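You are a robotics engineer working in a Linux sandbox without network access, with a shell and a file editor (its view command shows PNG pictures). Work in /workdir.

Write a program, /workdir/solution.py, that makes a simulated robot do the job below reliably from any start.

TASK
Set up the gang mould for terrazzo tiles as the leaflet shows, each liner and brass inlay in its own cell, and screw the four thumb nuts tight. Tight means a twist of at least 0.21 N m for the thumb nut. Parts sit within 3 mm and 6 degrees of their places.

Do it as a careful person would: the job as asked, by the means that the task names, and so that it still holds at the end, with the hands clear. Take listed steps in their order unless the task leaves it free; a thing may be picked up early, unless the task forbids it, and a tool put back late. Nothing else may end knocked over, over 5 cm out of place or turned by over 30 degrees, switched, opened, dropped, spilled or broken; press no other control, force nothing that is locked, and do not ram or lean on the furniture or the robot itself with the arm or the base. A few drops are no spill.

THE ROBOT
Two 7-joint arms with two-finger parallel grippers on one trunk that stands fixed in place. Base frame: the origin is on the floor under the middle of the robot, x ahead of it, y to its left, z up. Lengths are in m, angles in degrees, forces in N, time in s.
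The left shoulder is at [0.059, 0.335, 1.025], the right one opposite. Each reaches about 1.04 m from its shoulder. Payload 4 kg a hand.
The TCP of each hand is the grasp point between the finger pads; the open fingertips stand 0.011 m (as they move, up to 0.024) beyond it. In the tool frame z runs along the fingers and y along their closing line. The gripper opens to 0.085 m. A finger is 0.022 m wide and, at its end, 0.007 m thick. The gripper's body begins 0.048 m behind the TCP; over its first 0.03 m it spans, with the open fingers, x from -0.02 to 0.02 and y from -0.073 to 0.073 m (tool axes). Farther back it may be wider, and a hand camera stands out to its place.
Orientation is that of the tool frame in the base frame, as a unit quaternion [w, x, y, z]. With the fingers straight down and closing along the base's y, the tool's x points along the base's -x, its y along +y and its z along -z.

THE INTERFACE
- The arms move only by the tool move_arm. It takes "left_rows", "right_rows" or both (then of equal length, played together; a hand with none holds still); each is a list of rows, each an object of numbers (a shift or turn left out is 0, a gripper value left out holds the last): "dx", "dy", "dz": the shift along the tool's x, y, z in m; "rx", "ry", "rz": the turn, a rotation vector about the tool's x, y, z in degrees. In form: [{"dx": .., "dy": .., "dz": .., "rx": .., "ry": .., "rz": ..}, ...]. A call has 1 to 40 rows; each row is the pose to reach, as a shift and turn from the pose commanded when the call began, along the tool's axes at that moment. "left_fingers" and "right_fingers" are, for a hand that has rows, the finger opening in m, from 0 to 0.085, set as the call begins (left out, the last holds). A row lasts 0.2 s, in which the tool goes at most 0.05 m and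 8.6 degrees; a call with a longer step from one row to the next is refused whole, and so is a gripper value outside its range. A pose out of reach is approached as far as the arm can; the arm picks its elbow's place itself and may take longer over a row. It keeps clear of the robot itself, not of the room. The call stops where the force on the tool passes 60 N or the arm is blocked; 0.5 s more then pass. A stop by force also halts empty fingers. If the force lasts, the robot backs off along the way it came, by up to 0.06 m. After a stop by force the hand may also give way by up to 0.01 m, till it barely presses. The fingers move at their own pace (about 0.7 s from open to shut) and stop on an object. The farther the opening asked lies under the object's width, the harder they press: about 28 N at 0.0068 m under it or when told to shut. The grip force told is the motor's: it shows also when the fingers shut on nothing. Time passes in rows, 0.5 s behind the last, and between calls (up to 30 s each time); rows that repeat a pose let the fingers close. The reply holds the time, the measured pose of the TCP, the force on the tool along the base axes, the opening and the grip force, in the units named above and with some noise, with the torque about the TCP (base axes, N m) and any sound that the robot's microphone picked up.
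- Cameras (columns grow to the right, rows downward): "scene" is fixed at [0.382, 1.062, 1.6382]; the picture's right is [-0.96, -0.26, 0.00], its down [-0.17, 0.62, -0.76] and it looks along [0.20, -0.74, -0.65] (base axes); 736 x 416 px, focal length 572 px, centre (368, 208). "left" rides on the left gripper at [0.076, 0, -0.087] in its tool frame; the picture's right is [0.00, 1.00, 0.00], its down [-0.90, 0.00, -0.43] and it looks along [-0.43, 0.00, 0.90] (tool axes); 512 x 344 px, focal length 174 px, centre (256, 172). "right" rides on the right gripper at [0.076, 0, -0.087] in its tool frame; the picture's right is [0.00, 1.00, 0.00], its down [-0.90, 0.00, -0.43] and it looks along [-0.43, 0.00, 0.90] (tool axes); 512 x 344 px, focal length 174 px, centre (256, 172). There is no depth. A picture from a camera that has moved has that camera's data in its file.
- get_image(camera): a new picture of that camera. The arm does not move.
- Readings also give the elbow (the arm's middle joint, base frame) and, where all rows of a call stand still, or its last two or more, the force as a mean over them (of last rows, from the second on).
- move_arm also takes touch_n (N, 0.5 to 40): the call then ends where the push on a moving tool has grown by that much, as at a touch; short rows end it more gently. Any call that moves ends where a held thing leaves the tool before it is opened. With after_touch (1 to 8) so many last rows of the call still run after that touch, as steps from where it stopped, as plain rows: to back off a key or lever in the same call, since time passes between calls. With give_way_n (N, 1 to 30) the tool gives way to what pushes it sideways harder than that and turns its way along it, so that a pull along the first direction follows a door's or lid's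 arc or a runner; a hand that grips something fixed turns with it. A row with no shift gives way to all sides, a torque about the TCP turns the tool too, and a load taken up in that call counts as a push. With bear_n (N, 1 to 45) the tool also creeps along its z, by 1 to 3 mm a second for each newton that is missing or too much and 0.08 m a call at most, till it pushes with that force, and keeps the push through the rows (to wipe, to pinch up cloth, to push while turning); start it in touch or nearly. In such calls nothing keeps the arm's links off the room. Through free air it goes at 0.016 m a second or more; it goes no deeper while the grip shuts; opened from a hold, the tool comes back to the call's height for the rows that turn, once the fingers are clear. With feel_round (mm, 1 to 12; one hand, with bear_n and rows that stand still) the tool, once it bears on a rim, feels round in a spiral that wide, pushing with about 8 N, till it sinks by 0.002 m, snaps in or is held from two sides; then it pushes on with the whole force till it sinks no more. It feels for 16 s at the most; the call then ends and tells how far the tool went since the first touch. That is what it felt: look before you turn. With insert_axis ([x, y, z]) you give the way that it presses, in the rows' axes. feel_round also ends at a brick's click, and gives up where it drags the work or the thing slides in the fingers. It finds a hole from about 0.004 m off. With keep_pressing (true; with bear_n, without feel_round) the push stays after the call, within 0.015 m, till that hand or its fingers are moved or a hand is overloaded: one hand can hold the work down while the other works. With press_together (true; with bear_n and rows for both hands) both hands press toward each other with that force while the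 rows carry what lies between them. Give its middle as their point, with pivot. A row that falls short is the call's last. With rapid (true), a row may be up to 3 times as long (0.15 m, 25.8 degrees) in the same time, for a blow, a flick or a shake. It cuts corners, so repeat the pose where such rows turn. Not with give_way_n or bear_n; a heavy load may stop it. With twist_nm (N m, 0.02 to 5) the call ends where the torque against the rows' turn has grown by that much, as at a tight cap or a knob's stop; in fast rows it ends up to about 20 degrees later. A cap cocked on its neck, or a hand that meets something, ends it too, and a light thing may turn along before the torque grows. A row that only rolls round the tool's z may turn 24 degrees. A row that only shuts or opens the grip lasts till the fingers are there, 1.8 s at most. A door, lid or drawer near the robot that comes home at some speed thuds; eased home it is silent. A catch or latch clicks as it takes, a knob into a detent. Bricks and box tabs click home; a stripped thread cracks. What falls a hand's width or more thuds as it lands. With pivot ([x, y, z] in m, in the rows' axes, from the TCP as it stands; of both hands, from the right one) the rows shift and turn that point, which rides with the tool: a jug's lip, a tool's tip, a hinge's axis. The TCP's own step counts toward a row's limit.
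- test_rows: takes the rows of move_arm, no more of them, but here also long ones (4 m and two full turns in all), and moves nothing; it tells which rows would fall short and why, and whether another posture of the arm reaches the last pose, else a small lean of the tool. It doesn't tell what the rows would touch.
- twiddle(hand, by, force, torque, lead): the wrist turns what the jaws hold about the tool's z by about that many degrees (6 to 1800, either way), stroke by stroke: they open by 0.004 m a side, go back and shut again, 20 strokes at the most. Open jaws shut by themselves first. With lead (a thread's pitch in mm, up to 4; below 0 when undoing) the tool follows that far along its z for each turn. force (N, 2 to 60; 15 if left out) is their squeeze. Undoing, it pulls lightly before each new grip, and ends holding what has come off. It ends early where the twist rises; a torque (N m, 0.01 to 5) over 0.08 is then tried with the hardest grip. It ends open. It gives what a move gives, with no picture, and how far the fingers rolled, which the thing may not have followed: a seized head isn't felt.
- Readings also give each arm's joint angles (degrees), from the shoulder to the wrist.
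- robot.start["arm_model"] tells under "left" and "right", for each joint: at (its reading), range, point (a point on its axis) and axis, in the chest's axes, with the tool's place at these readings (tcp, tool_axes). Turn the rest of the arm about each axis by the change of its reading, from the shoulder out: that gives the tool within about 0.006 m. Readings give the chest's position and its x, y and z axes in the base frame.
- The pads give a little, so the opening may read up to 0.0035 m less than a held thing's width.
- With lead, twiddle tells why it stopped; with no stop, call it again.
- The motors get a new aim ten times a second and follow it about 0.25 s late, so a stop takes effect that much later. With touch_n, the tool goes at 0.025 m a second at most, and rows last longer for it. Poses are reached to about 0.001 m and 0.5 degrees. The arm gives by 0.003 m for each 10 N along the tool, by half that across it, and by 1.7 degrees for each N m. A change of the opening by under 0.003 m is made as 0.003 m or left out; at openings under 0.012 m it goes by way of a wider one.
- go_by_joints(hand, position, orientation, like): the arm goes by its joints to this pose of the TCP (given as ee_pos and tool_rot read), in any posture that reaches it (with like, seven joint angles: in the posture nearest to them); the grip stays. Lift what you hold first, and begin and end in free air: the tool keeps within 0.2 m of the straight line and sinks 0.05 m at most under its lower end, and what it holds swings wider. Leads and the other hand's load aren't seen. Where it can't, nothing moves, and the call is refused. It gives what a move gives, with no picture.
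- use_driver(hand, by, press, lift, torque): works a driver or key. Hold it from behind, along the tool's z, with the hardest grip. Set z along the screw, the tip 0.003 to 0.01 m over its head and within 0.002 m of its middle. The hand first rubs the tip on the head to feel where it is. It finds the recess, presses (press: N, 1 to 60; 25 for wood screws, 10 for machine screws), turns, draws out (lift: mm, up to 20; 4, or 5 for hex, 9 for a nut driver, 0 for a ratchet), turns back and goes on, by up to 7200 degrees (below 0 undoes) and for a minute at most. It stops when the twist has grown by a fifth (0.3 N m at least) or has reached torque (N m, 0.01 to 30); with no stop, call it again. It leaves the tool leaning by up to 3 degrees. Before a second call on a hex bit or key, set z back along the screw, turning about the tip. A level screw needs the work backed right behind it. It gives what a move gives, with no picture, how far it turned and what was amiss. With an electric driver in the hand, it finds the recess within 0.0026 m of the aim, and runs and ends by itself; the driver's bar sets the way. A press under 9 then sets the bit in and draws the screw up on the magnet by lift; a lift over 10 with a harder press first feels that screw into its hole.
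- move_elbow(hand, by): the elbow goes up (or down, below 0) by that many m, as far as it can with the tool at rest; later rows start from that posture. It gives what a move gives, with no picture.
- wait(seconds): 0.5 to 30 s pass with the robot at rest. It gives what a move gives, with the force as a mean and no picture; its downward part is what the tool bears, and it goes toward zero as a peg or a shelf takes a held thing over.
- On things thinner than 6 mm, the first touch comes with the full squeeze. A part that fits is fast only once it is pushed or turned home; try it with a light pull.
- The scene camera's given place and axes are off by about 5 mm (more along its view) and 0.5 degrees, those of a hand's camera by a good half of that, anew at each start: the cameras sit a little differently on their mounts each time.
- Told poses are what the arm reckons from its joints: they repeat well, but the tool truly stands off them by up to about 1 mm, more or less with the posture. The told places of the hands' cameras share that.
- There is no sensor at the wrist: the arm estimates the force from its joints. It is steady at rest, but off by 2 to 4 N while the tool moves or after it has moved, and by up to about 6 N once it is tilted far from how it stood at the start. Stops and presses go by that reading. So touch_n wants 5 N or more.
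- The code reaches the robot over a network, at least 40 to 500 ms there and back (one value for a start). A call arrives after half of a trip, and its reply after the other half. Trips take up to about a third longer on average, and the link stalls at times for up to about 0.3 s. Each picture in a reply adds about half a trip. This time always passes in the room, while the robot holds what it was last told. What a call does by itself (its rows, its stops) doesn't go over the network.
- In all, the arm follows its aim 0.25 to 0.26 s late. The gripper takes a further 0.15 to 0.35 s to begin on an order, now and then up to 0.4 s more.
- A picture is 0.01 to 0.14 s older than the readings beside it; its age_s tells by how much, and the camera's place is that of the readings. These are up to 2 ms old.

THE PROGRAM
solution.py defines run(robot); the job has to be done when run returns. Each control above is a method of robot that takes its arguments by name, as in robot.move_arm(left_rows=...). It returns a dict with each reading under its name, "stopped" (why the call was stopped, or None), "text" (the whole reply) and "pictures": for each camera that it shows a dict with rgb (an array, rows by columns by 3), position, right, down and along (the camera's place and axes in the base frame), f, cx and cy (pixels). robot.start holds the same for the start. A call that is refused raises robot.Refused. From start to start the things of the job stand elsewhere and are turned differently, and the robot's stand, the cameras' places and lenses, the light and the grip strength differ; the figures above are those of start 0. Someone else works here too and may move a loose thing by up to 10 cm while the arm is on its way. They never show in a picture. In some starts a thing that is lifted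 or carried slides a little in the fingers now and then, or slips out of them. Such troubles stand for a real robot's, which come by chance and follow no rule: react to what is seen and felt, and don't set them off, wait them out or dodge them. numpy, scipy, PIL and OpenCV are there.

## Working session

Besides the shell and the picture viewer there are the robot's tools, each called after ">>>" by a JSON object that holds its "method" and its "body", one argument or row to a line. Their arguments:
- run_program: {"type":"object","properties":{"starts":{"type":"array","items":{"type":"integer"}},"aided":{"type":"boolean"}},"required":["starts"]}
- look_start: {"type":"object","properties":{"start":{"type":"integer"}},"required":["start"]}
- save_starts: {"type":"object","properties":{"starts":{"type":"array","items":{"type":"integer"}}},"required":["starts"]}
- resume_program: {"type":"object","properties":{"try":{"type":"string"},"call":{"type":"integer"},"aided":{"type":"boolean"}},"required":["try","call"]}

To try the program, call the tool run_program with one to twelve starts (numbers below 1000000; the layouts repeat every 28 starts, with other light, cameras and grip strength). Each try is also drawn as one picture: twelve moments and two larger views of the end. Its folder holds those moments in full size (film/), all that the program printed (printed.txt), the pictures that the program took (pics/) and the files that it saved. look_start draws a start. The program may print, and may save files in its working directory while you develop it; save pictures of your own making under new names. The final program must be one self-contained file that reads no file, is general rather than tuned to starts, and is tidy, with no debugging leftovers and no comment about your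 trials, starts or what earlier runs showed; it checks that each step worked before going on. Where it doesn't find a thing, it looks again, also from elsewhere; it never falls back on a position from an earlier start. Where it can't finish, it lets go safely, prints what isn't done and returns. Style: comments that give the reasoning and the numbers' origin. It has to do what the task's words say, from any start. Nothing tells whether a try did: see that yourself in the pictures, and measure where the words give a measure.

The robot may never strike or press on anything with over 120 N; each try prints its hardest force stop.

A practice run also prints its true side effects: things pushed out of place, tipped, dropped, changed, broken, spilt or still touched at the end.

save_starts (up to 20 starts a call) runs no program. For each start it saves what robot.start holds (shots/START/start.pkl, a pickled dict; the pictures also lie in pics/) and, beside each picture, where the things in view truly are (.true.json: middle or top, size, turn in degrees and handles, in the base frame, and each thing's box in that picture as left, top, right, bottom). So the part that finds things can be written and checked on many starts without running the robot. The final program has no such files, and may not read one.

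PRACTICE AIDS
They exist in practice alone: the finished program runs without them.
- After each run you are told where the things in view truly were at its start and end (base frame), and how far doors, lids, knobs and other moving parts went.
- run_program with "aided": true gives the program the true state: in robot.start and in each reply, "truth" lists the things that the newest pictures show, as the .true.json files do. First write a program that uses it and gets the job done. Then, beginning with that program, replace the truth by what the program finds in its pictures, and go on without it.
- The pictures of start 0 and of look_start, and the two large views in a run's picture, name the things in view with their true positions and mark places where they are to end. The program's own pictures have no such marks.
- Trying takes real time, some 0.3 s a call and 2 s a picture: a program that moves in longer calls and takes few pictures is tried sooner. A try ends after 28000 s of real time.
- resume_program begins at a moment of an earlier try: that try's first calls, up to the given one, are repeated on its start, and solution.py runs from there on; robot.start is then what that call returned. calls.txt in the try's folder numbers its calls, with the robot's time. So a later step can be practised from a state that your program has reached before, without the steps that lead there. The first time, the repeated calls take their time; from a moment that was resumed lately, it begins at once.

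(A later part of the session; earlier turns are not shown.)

```bash
cd /workdir; cat src/50_plan.py src/55_seats.py
```

```text
# ---------------------------------------------------------------------------
# Planning: which hand takes a part, how, and whether it has to set it down on the way
# ---------------------------------------------------------------------------

@functools.cache
def hand_points(opening):
    """Points on the hand at an opening in whole mm, closest on the fingers."""
    points = np.concatenate([cover(solid, solid.radius / 6, False) for solid in hand_at(opening).solids])
    return points[points[:, 2] > -0.26]


def form_grips(name, width, y, low, high, floors):
    faces = {"round": 12, "square": 2, "hexagon": 3}[name]
    return [(0, y, face * 180 / faces, width, low, high, floors) for face in range(faces)]


def grips_of(kind):
    """Pairs of faces to grip: place, closing direction, width, foot, top, fingertip heights (mm)."""
    if kind is SIDES:
        return [(x, 0, 90, BAR[1], 0, SIDE, (5, 12)) for x in (0, -15, 15, -28, 28)]
    if kind is STRAPS:
        return [(x, 0, 90, BAR[1], 0, STRAP, (-1.5, 1)) for x in (0, -12, 12)]
    if kind is DIVIDERS:
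        return [(0, 0, 90, 7.8, 0, 41, (20, 30)), (0, 0, 0, 34, 27, 41, (29.5,))]
    if kind is NUTS:   # each pad on two teeth
        return [(0, 0, angle, 30, HUB, NUT, (3.5,)) for angle in range(15, 180, 30)]
    if kind in INLAYS.values():
        return form_grips(kind.name.split()[0], kind.size[0] / MM, 0, 0, INLAY, (4, 10))
    # A liner. Fingers hardly fit between two of them, so there it is held by its boss.
    grips = [(0, y, 0, 48.3, 0, LINER, (1.3, 3.5)) for y in (12, 0, -12)]
    grips += [(x, 0, 90, 68.3, 0, LINER, (1.3, 3.5)) for x in (0, -11, 11)]
    if kind.colour in FORMS:
        grips += form_grips(FORMS[kind.colour], BOSSES[kind.colour], BOSS_Y, LINER, BOSS, (LINER + 0.4,))
    return grips


def pivots_of(kind):
    """The pairs of faces about which a part can be turned over; the last figure is half their length."""
    if kind is DIVIDERS:   # high on its ends, so that the fingertips clear the bench when it stands
        return [(0, 0, 0, 78.8, 10, 27, 3.9)]
    if kind is NUTS:
        return [(0, 0, 75, 30, HUB, NUT, 5)]
    if kind in INLAYS.values():   # a hexagon on its side is taken by two corners
        return [(0, 0, 90, kind.size[1] / MM, 0, INLAY, 15 if kind.period == 90 else 5)]
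    if kind in LINERS.values():
        return [(0, 0, 0, 48.3, 0, LINER, 34), (0, 0, 90, 68.3, 0, LINER, 24)]
    return []


class Grasps:
    """All ways to hold a kind of part: tool poses in its frame, widths and costs.

    The hand may lean about its closing line, which keeps the pads flat on the part
    and draws the wrist back toward the shoulder; most of the mould is out of reach
    of an upright hand. A lean above zero puts the camera on the upper side. Leaning
    one way to take a toppled part and the other way to leave it gives it a quarter turn.
    """

    POINTS = np.array(list(itertools.product(np.arange(-10.5, 11), np.arange(0.5, PAD[1]))))   # of a pad

    def __init__(self, kind, toppled):
        self.kind, self.found = kind, []
        for x, y, closing, width, foot, top, floors in grips_of(kind):
            frame = flat(x * MM, y * MM, (foot + top) / 2 * MM, closing)
            # A leaning part is placed too poorly for the low boss to be a safe hold.
            extra = (x / 22) ** 2 + 4 * (toppled and foot == LINER)
            for lean, floor in itertools.product(range(-30, 51, 5), floors):
                self.add(frame, width, (np.inf, (top - foot) / 2), lean, floor - (foot + top) / 2, 0, extra)
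        for x, roll in itertools.product((0, -15, 15, -28, 28), (-90, 90) * (toppled and kind is SIDES)):
            # A side on its back or front is taken by its top and foot, and only by their upper part.
            frame = shift(x * MM, 0, SIDE / 2 * MM) @ turn(X, roll) @ turn(Z, 90)
            for lean in range(-20, 31, 10):
                self.add(frame, SIDE, (np.inf, BAR[1] / 2), lean, 2, 0, (x / 22) ** 2)
        for pivot, quarter in itertools.product(pivots_of(kind) * toppled, range(4)):
            x, y, closing, width, foot, top, half = pivot
            frame = flat(x * MM, y * MM, (foot + top) / 2 * MM, closing) @ turn(X, 90 * quarter)
            face = np.roll([half, (top - foot) / 2], quarter)
            ground = apply(inv(frame), kind.corners)[:, 2].min() / MM
            floors = {max(ground + 1, face[1] - depth) for depth in (6, 11, 18)}
            for lean, floor, aside in itertools.product(range(-40, 66, 5), floors, (0, -3, 3)):
                self.add(frame, width, face, lean, floor, aside, 0.2 * abs(aside))
        self.tools, self.widths, self.costs, self.corners = map(np.array, zip(*self.found))

    def add(self, frame, width, face, lean, floor, aside, extra):
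        """A grasp on two faces of this half length and height, which lie across the frame's x."""
        sin, cos = np.sin(lean * DEG), np.cos(lean * DEG)
        tip = floor + PAD[0] / 2 * abs(sin)
        along, up = self.POINTS @ (-cos, sin), tip + self.POINTS @ (sin, cos)
        along = along[np.abs(up) < face[1]]
        # The patch in which pad and part touch is centred on the faces.
        offset = aside - along.sum() / max(len(along), 1)
        area = (np.abs(along + offset) < face[0]).sum()
        if area < 30:
            return
        ahead, cost = tip_ahead(width * MM), (lean / (25 if lean > 0 else 14)) ** 2 + 100 / area + extra
        local = shift(offset * MM, 0, tip * MM) @ turn(Y, lean) @ DOWN @ shift(z=-ahead)
        # For a quick check: the corners of the fingertips and of the camera, which meet things first.
        corners = np.r_[prism(rectangle(PAD[0], width + 7), ahead / MM, ahead / MM)[::2], [(106, 0, -76)]] * MM
        for flip in (-90, 90):
            tool = frame @ turn(Z, flip) @ local
            points = apply(tool, hand_points(round(width + 4)))
            if min(solid.gap(points).min() for solid in self.kind.shape.solids) > 0.5 * MM:
                self.found.append((tool, width * MM, cost, apply(tool, corners)))


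grasps_of = functools.cache(Grasps)


def strain(hand, tools, rise, spare=4):
    """The cost of tool poses for an arm that must also get `rise` above them; inf if it can't.

    A plan keeps some mm and degrees to spare, for what a closer look will change.
    """
    stretch, joints = posture(hand, tools)
    stretch = np.maximum(stretch, posture(hand, raised(tools, rise))[0])
    bend, roll, pitch, spin = np.moveaxis(np.abs(joints[..., 3:]), -1, 0)
    able = (stretch < REACH - spare * MM) & (tools[..., 2, 2] < -0.4)
    able &= np.max([bend - 140, roll - 114, 14 - pitch, pitch - 114, spin - 164], 0) < -spare
    cost = (np.maximum(stretch - 0.70, 0) / 0.03) ** 2 + (np.maximum(spin - 120, 0) / 50) ** 2
    return np.where(able, cost + (np.maximum(35 - pitch, 0) / 20) ** 2, np.inf)


def way_in(tool):
    """The direction from which the hand comes to a part: from above, in the plane of its pads."""
    return unit(Z - tool[:3, 1] * tool[2, 1])


def crowding(room, tool, width):
    """The cost of the fingers' nearness to other things, and the play that suits them best."""
    if room.gaps(apply(tool, hand_points(round(width / MM)))).min() < 0.6 * MM:
        return np.inf, 0.0
    choice = 0.0, 0.0
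    for play in (6 * MM, 4 * MM, 2.5 * MM, 1.6 * MM):   # on each side of the part
        if play <= choice[0]:
            break
        points = apply(tool, hand_points(round(min(width + 2 * play, OPEN) / MM)))
        points = points[points[:, 2] < TABLE + 0.15]
        # Heights are better known than places, so the check starts a little way up.
        track = points + np.array([3, 9, 16, 25, 36, 50])[:, None, None] * MM * way_in(tool)
        choice = max(choice, (min(play, room.gaps(track).min()), play))
    return ((1.8 * MM / choice[0]) ** 2 if choice[0] > 0.9 * MM else np.inf), choice[1]


class Site:
    """Poses of a part, with the cost of each grasp there (hand by pose by grasp).

    The full check for collisions is slow, so it is made only for entries that look best.
    """

    def __init__(self, grasps, poses, room, rise=0.03):
        self.grasps, self.poses, self.room = grasps, np.array(poses), room
        self.costs, self.plays = np.full((2, len(poses), len(grasps.tools)), np.inf), {}
        for i, pose in enumerate(self.poses):
            tools = pose @ grasps.tools
            some = np.flatnonzero(tools[:, 2, 2] < 0)
            some = some[room.gaps(apply(pose, grasps.corners[some])).min(1) > 0] if len(some) else some
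            for hand in (0, 1) if len(some) else ():
                self.costs[hand, i, some] = strain(HANDS[hand], tools[some], rise)

    def settled(self, pose, grasp):
        """True if this entry's cost is final already; it is made so otherwise."""
        if (pose, grasp) in self.plays:
            return True
        cost, self.plays[pose, grasp] = crowding(self.room, self.tool(pose, grasp), self.grasps.widths[grasp])
        self.costs[:, pose, grasp] += cost
        return False

    def tool(self, pose, grasp):
        return self.poses[pose] @ self.grasps.tools[grasp]


class Carry:
    """One planned pick and place; a pose that isn't given is the best one for the grasp."""

    def __init__(self, hand, grasp, source, goal, start=None, end=None):
        start, end = (site.costs[hand, :, grasp].argmin() if pose is None else pose
                      for site, pose in ((source, start), (goal, end)))
        self.hand, self.grip, self.width = HANDS[hand], source.grasps.tools[grasp], source.grasps.widths[grasp]
        self.origin, self.target = source.poses[start], goal.poses[end]
        self.sound = source.settled(start, grasp) and goal.settled(end, grasp)
        self.play = source.plays[start, grasp]
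        self.cost = source.costs[hand, start, grasp] + goal.costs[hand, end, grasp] + source.grasps.costs[grasp]
        if self.sound:
            ends = [raised(tool, 0.05) for tool in (source.tool(start, grasp), goal.tool(end, grasp))]
            if not passable(self.hand, path(self.hand, *ends)):
                goal.costs[hand, end, grasp], self.sound = np.inf, False


def cheapest(costs):
    return np.unravel_index(costs.argmin(), costs.shape)


def plan_direct(source, goal):
    for _ in range(4000):
        total = source.costs.min(1) + goal.costs.min(1, initial=np.inf) + source.grasps.costs
        if not np.isfinite(total.min()):
            break
        carry = Carry(*cheapest(total), source, goal)
        if carry.sound:
            return carry
    return None


def plan_relay(source, spots, goal):
    """The first leg of the best way by one of the spots, and the cost of both legs."""
    for _ in range(1000):
        first, second = (spots.costs + (site.costs.min(1, initial=np.inf) + site.grasps.costs)[:, None]
                         for site in (source, goal))
        total = first.min((0, 2)) + second.min((0, 2))
        if not np.isfinite(total).any():
            break
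        spot = total.argmin()
        there = Carry(*cheapest(first[:, spot]), source, spots, end=spot)
        on = Carry(*cheapest(second[:, spot]), spots, goal, start=spot)
        if there.sound and on.sound:
            return there, total[spot]
    return None, np.inf


def free_spots(kind, room, base):
    """Poses at which a part would stand flat and clear: on the bench, a board, the rack or the base."""
    long = kind.size[0] > 0.1
    outline = rectangle(*kind.size[:2]) if long else polygon(np.hypot(*kind.size[:2]) / 2, 4, first=45) * 1.1
    shares = np.linspace(-1, 1, 40 if long else 9)
    patch = np.array([(*(outline.max(0) * (u, v)), 0) for u in shares for v in (-1, -0.5, 0, 0.5, 1)])
    grid = np.array(list(itertools.product(np.arange(-0.36, 0.37, 0.02), np.arange(-0.18, 0.13, 0.01))))
    spots = []
    for level, yaw in itertools.product((BOARD, TABLE, base[2, 3] + PLATE * MM, LEVELS[2]), (0, 90) if long else (0,)):
        places = apply(levelled(base), np.c_[grid, np.zeros(len(grid))]) * (1, 1, 0) + level * Z
        points = places[:, None] + apply(turn(Z, yaw_of(base) + yaw), patch)
        gaps = room.gaps(points)
        borne = (gaps < 0.5 * MM).reshape(len(grid), len(shares), -1).all(2)
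        # A bar need only be borne somewhere toward each end.
        firm = borne[:, :15].any(1) & borne[:, -15:].any(1) if long else borne.all(1)
        firm &= (gaps.min(1) > -0.5 * MM) & (points[..., 0].min(1) > FRONT + 0.02)
        finds = []
        for i in np.flatnonzero(firm):
            space = room.gaps(points[i] + np.array([[3 * Z], [12 * Z]]) * MM).min(1).sum()
            finds += [(space + 0.01 * borne[i].mean(), places[i])] * bool(space > 10 * MM)
        for _, place in sorted(finds, key=lambda find: -round(find[0], 4)):
            if all(np.linalg.norm(place - spot[:3, 3]) > 0.05 for spot in spots):
                spots.append(flat(*place, yaw_of(base) + yaw))
    spots.sort(key=lambda spot: np.linalg.norm(spot[:2, 3] - base[:2, 3] + (0.05, 0)))
    return [spot @ turn(Z, yaw) for spot in spots[:16] for yaw in range(0, 360, 180 if long else 30)]


def alike(kind, pose):
    """The poses in which a part looks the same as in this one."""
    return [pose @ turn(Z, yaw) for yaw in range(0, 360, kind.period or 15)]


def with_first_turn(kind, costs, axis):
    """A nut is turned in by a tooth before the hand lets go, and its targets lie a tooth apart."""
    return np.maximum(costs, np.roll(costs, 1, axis)) if kind is NUTS else costs


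def plan_righting(thing, seat, spots, room):
    """The next carry that stands a toppled part up on a free spot, or turns it half way there."""
    kind, grasps = thing.kind, grasps_of(thing.kind, True)
    # The part has to be taken from the spot again, if possible straight to the seat.
    again = Site(seat.grasps, spots, room).costs + seat.grasps.costs
    onward = (again + np.minimum(seat.costs.min(1), 10)[:, None]).min((0, 2))[:, None]
    source, goal = Site(grasps, alike(kind, thing.pose), room), Site(grasps, spots, room)
    goal.costs += onward
    direct = plan_direct(source, goal)
    if direct:
        return direct
    if kind is SIDES:   # no hand spans its length: it is left on an edge, past the balance, to sink upright
        tipped = [rested(kind, spot @ turn(X, roll), spot[2, 3]) for spot in spots for roll in (-33, 33)]
        goal = Site(grasps, tipped, room)
        goal.costs += onward.repeat(2, 0)
        return plan_direct(source, goal)
    spin = {DIVIDERS: 90, NUTS: 15}.get(kind, 0)
    on_edge = [rested(kind, spot @ turn(Y, 90) @ turn(Z, spin + flip) @ shift(*-kind.middle), spot[2, 3])
               for spot in spots[:120] for flip in (0, 180)]
    return plan_relay(source, Site(grasps, on_edge, room), goal)[0]


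def plan_carry(thing, targets, rise, room, base):
    """The next carry for a part, whether it ends at a target, and the cost of the whole way."""
    extra = 2.0   # what setting a part down and taking it anew is worth
    grasps = grasps_of(thing.kind, False)
    source, goal = Site(grasps, [thing.pose], room), Site(grasps, targets, room, rise)
    goal.costs = with_first_turn(thing.kind, goal.costs, 1)
    if askew(thing.pose):   # from a level place it is taken more exactly
        righting = plan_righting(thing, goal, free_spots(thing.kind, room, base), room)
        if righting:
            return righting, False, righting.cost + 5 * extra
    direct = plan_direct(source, goal)
    cost = direct.cost if direct else np.inf
    if cost > extra + 3:
        relay, both = plan_relay(source, Site(grasps, free_spots(thing.kind, room, base), room), goal)
        if both + extra < cost:
            return relay, False, both + extra
    return direct, True, cost


def plan_landing(kind, hand, start, grip, width, targets, rise, room):
    """The best target for a part that is in the hand already, and the fingers' play there."""
    tools = np.array(targets) @ grip
    costs, finds = with_first_turn(kind, strain(hand, tools, rise, 0), 0), []
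    for i in np.argsort(costs)[:np.isfinite(costs).sum()]:
        cost, play = crowding(room, tools[i], width)
        if passable(hand, path(hand, start, raised(tools[i], 0.05))):   # a tight place is left to the touch
            finds.append((-min(cost, 50) - costs[i] - apart(start, tools[i])[1] / 90, targets[i], max(play, 0.0016)))
    return best(finds)[1:] if finds else None


def plan_strokes(place, room):
    """How to turn a nut: hand, tool pose (in the nut's frame) as a stroke begins, and its angle.

    A stroke takes in whole teeth. The far nuts need a lean toward the shoulder, which turns
    away with the stroke, so their strokes are shorter.
    """
    step, strokes = 10, (120, 90, 60, 30)
    site = Site(grasps_of(NUTS, False), [place @ turn(Z, -angle) for angle in range(0, 360, step)], room)
    for _ in range(300):
        worst = np.maximum.accumulate([np.roll(site.costs, -i, 1) for i in range(strokes[0] // step + 1)])
        total = np.array([worst[angle // step] + 300 / angle for angle in strokes]) + 3 * site.grasps.costs
        stroke, hand, first, grasp = cheapest(total)
        if not np.isfinite(total.min()):
            break
        poses = (first + np.arange(strokes[stroke] // step + 1)) % len(site.poses)
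        if all([site.settled(pose, grasp) for pose in poses]):
            if passable(HANDS[hand], [site.tool(pose, grasp) for pose in poses]):
                return HANDS[hand], inv(place) @ site.tool(first, grasp), strokes[stroke]
            site.costs[hand, first, grasp] = np.inf
    return None


# ---------------------------------------------------------------------------
# The leaflet: where each part goes, in the order of its steps
# ---------------------------------------------------------------------------

class Seat:
    """A place in the mould.

    `entry` is how far above it a part first meets what guides it, and `rest` how far above
    it the hand may have to leave the part.
    """

    def __init__(self, name, kind, x, y, z, yaw, entry, rest=0.0, on=None):
        self.name, self.kind, self.on = name, kind, on
        self.local, self.entry, self.rest = flat(x * MM, y * MM, z * MM, yaw), entry * MM, rest * MM
        self.thing = None   # the part that sits here
        self.turned, self.tight = 0.0, False   # of a nut: degrees so far, and whether it has met the torque

    @property
    def done(self):
        return self.tight if self.kind is NUTS else self.thing is not None


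def leaflet():
    """The seats, step by step, in the base's frame (an inlay's in its liner's)."""
    lines = {"pin side": STUDS[-1][1], "plain side": STUDS[0][1]}
    liners = {colour: Seat(colour + " liner", LINERS[colour], cell * PITCH, 0, PLATE, 0, PIN_TOP - PLATE)
              for colour, cell in CELLS.items()}
    return [
        [Seat("slotted side, " + name, SIDES, 0, y, PLATE, 180 * (y > 0), STUD_TOP - PLATE)
         for name, y in lines.items()],
        # Green has no boss to hold it by, so it comes first, while it has no neighbours.
        [liners[colour] for colour in ("green", "red", "blue", "yellow")],
        [Seat(kind.name, kind, 0, BOSS_Y, LINER, 0, BOSS - LINER, on=liners[colour])
         for colour, kind in INLAYS.items()],
        [Seat(f"divider {slot + 3}", DIVIDERS, slot * PITCH, 0, PLATE, 90, SIDE) for slot in range(-2, 3)],
        # A strap is so thin that the fingertips may land on the side before it does.
        [Seat("strap, " + name, STRAPS, 0, y, PLATE + SIDE, 0, STUD_TOP - PLATE - SIDE, 2.2)
         for name, y in lines.items()],
        # A nut sinks by 1.7 mm over the stud's tapered end; from there on it has to be turned.
        [Seat(f"thumb nut {i + 1}", NUTS, x, y, TOP, 0, STUD_TOP - TOP, STUD_TOP - TOP - 1.7)
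         for i, (x, y) in enumerate(STUDS)],
    ]


def working_place(base, room):
    """Where to slide the base so that the hands reach its far side best.

    It stays within 43 mm and 12 degrees of where it was, and 4 mm off other things.
    """
    rim = np.array([(*point, 0) for point in np.linspace(
        rectangle(*BASE.size[:2]), np.roll(rectangle(*BASE.size[:2]), 1, 0), 30).reshape(-1, 2)])
    rim = np.r_[rim + 5 * MM * Z, rim + PLATE * MM * Z]
    moves = [step for step in itertools.product(range(-42, 1, 2), range(-40, 41, 8), range(-12, 13, 2))
             if np.hypot(*step[:2]) < 43]
    poses = np.array([[shift(x * MM * share, y * MM * share) @ base @ turn(Z, yaw * share)
                       for share in (0.5, 1)] for x, y, yaw in moves])
    points = np.einsum("nsij,pj->nspi", poses[..., :3, :3], rim) + poses[..., None, :3, 3]
    least = min(4 * MM, room.gaps(apply(base, rim)).min())
    poses = poses[room.gaps(points).min((1, 2)) >= least, 1]
    far = np.sign(base[0, 1])
    seats = poses @ flat(0, far * STUDS[-1][1] * MM, PLATE * MM, 0)
    site = Site(grasps_of(SIDES, False), seats, room, 0.05)
    cost = np.minimum((site.costs + site.grasps.costs).min((0, 2)), 100 + 1000 * seats[:, 0, 3])
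    way = np.array([apart(base, pose) for pose in poses])
    return poses[(cost + (way[:, 0] / 0.08) ** 2 + (way[:, 1] / 20) ** 2).argmin()]
```

```bash
cd /workdir; cat src/60_bench.py
```

```text
# ---------------------------------------------------------------------------
# What lies on the bench
# ---------------------------------------------------------------------------

# Kinds of one colour and size are looked for together, and the large ones first.
LARGE = [[BASE], [SIDES], [STRAPS], *([kind] for kind in LINERS.values()), [DIVIDERS]]
SMALL = [list(INLAYS.values()), [NUTS]]
PARTS = list(itertools.chain(*LARGE, *SMALL))[1:]


class Trouble(Exception):
    """A step did not go as it should."""


@functools.lru_cache(2)
def mould_with(seats):
    """The base and the parts in these seats as one body."""
    shape = Shape().join(BASE.shape, np.eye(4))
    for seat in seats:
        shape.join(seat.kind.shape, seat.on.local @ seat.local if seat.on else seat.local)
    return Kind("mould", shape, BASE.colour, 1, 360)


class Bench:
    """The things that have been found, and the leaflet's seats."""

    def __init__(self):
        self.things, self.steps = [], leaflet()
        self.seats = [seat for step in self.steps for seat in step]
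        self.trails = {}     # by colour: where missing parts were last known to be
        self.begun = False   # once parts have been handled, they may have fallen

    def all_of(self, *kinds):
        return [thing for thing in self.things if thing.kind in kinds]

    def missing(self, kinds):
        return [kind for kind in kinds for _ in range(kind.count - len(self.all_of(kind)))]

    def loose(self, *kinds):
        return [thing for thing in self.all_of(*kinds) if all(seat.thing is not thing for seat in self.seats)]

    @property
    def parts(self):
        return [thing for thing in self.things if thing.kind.colour != "wood"]

    @property
    def base(self):
        return self.all_of(BASE)[0]

    @property
    def area(self):
        """Where to look for parts. The bench ends 0.6 m beside the base; the floor has their colours too."""
        area = BENCH.copy()
        for base in self.all_of(BASE):
            area[:, 1] = area[:, 1].clip(base.pose[1, 3] - 0.58, base.pose[1, 3] + 0.58)
        return area

    def place_of(self, seat):
        return (seat.on.thing if seat.on else self.base).pose @ seat.local

    def room(self, without=None):
        return Room([thing for thing in self.things if thing is not without])

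    def around(self, pose, *without, reach=0.1):
        """The parts that may hide one at this pose from a camera."""
        return [(thing.kind.shape, thing.pose) for thing in self.parts if thing not in without
                and np.linalg.norm(thing.middle - pose[:3, 3]) < reach + thing.kind.size[0] / 2]

    def urgency(self, thing):
        """A part that lies on the mould is to be taken first, and one that lies under another last."""
        on_mould = (np.abs(apply(inv(self.base.pose), thing.middle)) < BASE.size / 2)[:2].all()
        covered = self.room(thing).gaps(apply(raised(thing.pose, 0.01), thing.kind.skin)).min() < -3 * MM
        return int(on_mould) - int(covered)

    def forget(self, thing, origin=None):
        """Count a part as missing: it is near where it was thought to be, or on its way there."""
        way = np.linspace(thing.middle if origin is None else origin[:3, 3], thing.middle, 20)
        self.trails.setdefault(thing.kind.colour, []).extend(way)
        self.things.remove(thing)
        for seat in self.seats:
            if seat.thing is thing:
                seat.thing, seat.turned = None, 0.0

    def find(self, kinds, views):
        """Look in the pictures for the parts of these kinds that are not yet known."""
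        missing, finds = self.missing(kinds), []
        if missing:
            room = self.room() if self.all_of(TRAY) else None   # of no use without the boards
            taken = [(thing.kind, thing.pose) for thing in self.parts]
            for guess in guesses(missing[0], views, self.area, len(missing) + 4, taken):
                finds += [(*identify(kind, guess, views, self.around(guess), room), kind)
                          for kind in dict.fromkeys(missing)]
        self.accept(finds, FOUND, False)

    def accept(self, finds, least, examined):
        """Take the best finds above a merit for true, unless they are known parts over again."""
        for score, pose, kind in sorted(finds, key=lambda find: -find[0]):
            if score > least and self.missing([kind]):
                if (Room(self.parts).gaps(apply(pose, kind.body) + 2 * MM * Z) < 0).mean() < 0.15:
                    self.things.append(Thing(kind, pose, examined or upright(pose) and not self.begun))
                    note("found", kind.name, pose)

    def find_boards(self, views):
        """Each board is looked for under what it carries at the start."""
        for board, kinds in ((RACK, [STRAPS, SIDES]), (LINER_TRAY, LINERS.values()), (TRAY, [DIVIDERS])):
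            load = np.array([thing.middle for thing in self.all_of(*kinds)])
            if len(load) and self.missing([board]):
                beside = [point for base in self.all_of(BASE) for point in apply(base.pose, BASE.corners[:8:2])]
                self.things.append(Thing(board, find_board(board, load, beside, views)))
                self.things += [Thing(CRADLE, thing.pose) for thing in self.all_of(*kinds) if board is TRAY]

    def find_all(self, views):
        """Check the known parts and look for all others, as they would lie if nothing had fallen."""
        built = any(seat.thing for seat in self.seats)
        if built:
            self.refit_mould(views, widely=True)
        for thing in self.loose(*PARTS, *[BASE] * (not built)):
            kind, near = thing.kind, best_views(thing.kind, thing.pose, views, 1)
            others, room, score = self.around(thing.pose, thing), self.room(thing), 0.0
            if near:
                score, thing.pose = follow_up(kind, thing.pose, near[0], others, room)
            if score < CLEARLY:
                note("gone", kind.name, score)
                self.forget(thing)
        for group in LARGE:
            self.find(group, views)
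        self.find_boards(views)
        for group in SMALL:
            self.find(group, views)

    def strays(self, kind, views):
        """Points at which a missing part may lie: where its colour shows, and where it was last."""
        last = self.trails.get(kind.colour, [])
        trail = last if last and self.begun else last + [thing.middle for thing in self.all_of(TRAY, BASE)]
        evidence = [Evidence(view, kind.colour, self.things) for view in views]
        points = traces(kind, evidence, self.area, trail, 3) if views else []
        note("traces", kind.name, *np.round(points, 3))
        yield from points
        if views and last and all(np.linalg.norm(point - last[-1]) > 0.04 for point in points):
            yield last[-1]

    def examine(self, kind, point, views):
        """Merit, pose and kind of the missing part that best fits pictures from all round a point."""
        if np.linalg.norm(point - self.base.middle) < 0.2 and kind is not BASE:
            self.refit_mould(views)
        evidence, room = [Evidence(view, kind.colour, self.things) for view in views], self.room()
        reach = kind.size.max() / 4 + 0.02
        point = (traces(kind, evidence, np.array([point[:2] - reach, point[:2] + reach]), [point], 1) + [point])[0]
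        others, finds = self.around(shift(*point)), []
        for rival in dict.fromkeys(self.missing(kind.rivals)):
            score, pose = locate(rival, point, evidence, others, room)
            guess = flat(*apply(pose, rival.middle)[:2], BOARD, yaw_of(pose))
            finds += [(score, pose, rival), (*identify(rival, guess, views, others, room), rival)]
            for seat in self.seats:
                if seat.kind is rival and not seat.thing and (not seat.on or seat.on.thing):
                    place = raised(self.place_of(seat), seat.rest * (rival is NUTS))
                    if np.linalg.norm(place[:3, 3] - point) < reach:
                        fit = fit_shape(rival.shape, place, views, spread(1, 1, 0.5, 0.3, 0.3, 2), others)
                        finds.append((HABIT * merit(rival, fit, views, others), fit.pose, rival))
        note("examined", kind.name, *[find[0] for find in finds], best(finds)[1])
        score, pose, kind = best(finds)
        # The folds of the cloth at the back can pass for a grey part.
        return score * (0.7 if pose[0, 3] > 0.885 else 1.0), room.lay(kind, pose), kind

    def confirm(self, thing, view):
        """Take a close look at a loose part; False if it is, or lies, other than was thought."""
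        kind, was = thing.kind, thing.pose
        others, room = self.around(was, thing), self.room(thing)
        finds = [(*follow_up(kind, was, view, others, room), kind)]
        finds += [(*identify(rival, was, [view], others, room), rival) for rival in kind.rivals
                  if not askew(was) and (self.loose(rival) or self.missing([rival]))]
        note("confirm", kind.name, *[find[0] for find in finds], inv(was) @ best(finds)[1])
        score, pose, seen = best(finds)
        if score < FOUND:
            raise Trouble(f"the {kind.name} is not where it was")
        for other in self.loose(seen) if seen is not kind else ():
            other.kind = kind
        thing.kind, thing.pose = seen, min(alike(seen, pose), key=lambda pose: apart(was, pose)[1])
        thing.sure = upright(pose) == upright(was)
        return seen is kind and max(apart(was, thing.pose) / np.array([4 * MM, 6])) < 1

    def move_mould(self, pose):
        """Give the base a new pose; what has been built on it goes along."""
        change, self.base.pose = pose @ inv(self.base.pose), pose
        for seat in self.seats:
            if seat.thing:
                seat.thing.pose = change @ seat.thing.pose

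    def refit_mould(self, views, widely=False):
        """Fit the base with all that is built on it, but for the nuts, whose teeth may stand anyhow."""
        seats = tuple(seat for seat in self.seats if seat.thing and seat.kind is not NUTS)
        mould, was = mould_with(seats), self.base.pose
        others = self.around(was, self.base, *[seat.thing for seat in seats], reach=0.2)
        views, starts = best_views(mould, was, views, 3), [was]
        if widely:
            turned = [was @ turn(Z, yaw) for yaw in np.arange(-24, 25, 1.5)]
            starts += sweep(mould, turned, lattice(X, Y, (105, 105), 3), views, others)[:3]
        starts = [was] + [sweep(mould, [start], lattice(X, Y), views, others)[0] for start in starts]
        fits = [fit_shape(mould.shape, start, views, spread(3, 3, 0.1, 0.03, 0.03, 2), others)
                for start in starts]
        support, fit = best([(fit.support * (HABIT if fit is fits[0] else 1), fit) for fit in fits])
        note("mould", *[fit.support for fit in fits], round(fit.length), inv(was) @ fit.pose)
        if support < 0.22:   # under half of what a true fit has
            raise Trouble("the mould is not where it was")
        self.move_mould(flat(*fit.pose[:2, 3], TABLE, yaw_of(fit.pose)))

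    def adopt(self, seat):
        """Count a loose part as seated if it has come to lie in this seat, or a nut on its stud."""
        for thing in self.loose(seat.kind):
            rise = np.clip(thing.pose[2, 3] - self.place_of(seat)[2, 3], 0, seat.rest * (seat.kind is NUTS))
            for pose in alike(seat.kind, raised(self.place_of(seat), rise)):
                distance, angle = apart(pose, thing.pose)
                if distance < 3 * MM and (angle < 8 or seat.kind is NUTS and not askew(thing.pose)):
                    seat.thing, thing.pose = thing, pose
                    seat.turned = THREAD * (1 - rise / seat.rest) if seat.kind is NUTS else 0.0
        return seat.thing

    def seated(self, seat, views, play):
        """Fit the part in a seat within the given play; gives its merit and its offset."""
        thing, others = seat.thing, self.around(seat.thing.pose, seat.thing)
        fit = fit_shape(thing.kind.shape, thing.pose, views, play, others)
        score = merit(thing.kind, fit, views, others)
        note("seated", seat.name, score, fit.support, round(fit.length), inv(thing.pose) @ fit.pose)
        return score, inv(thing.pose) @ fit.pose
```

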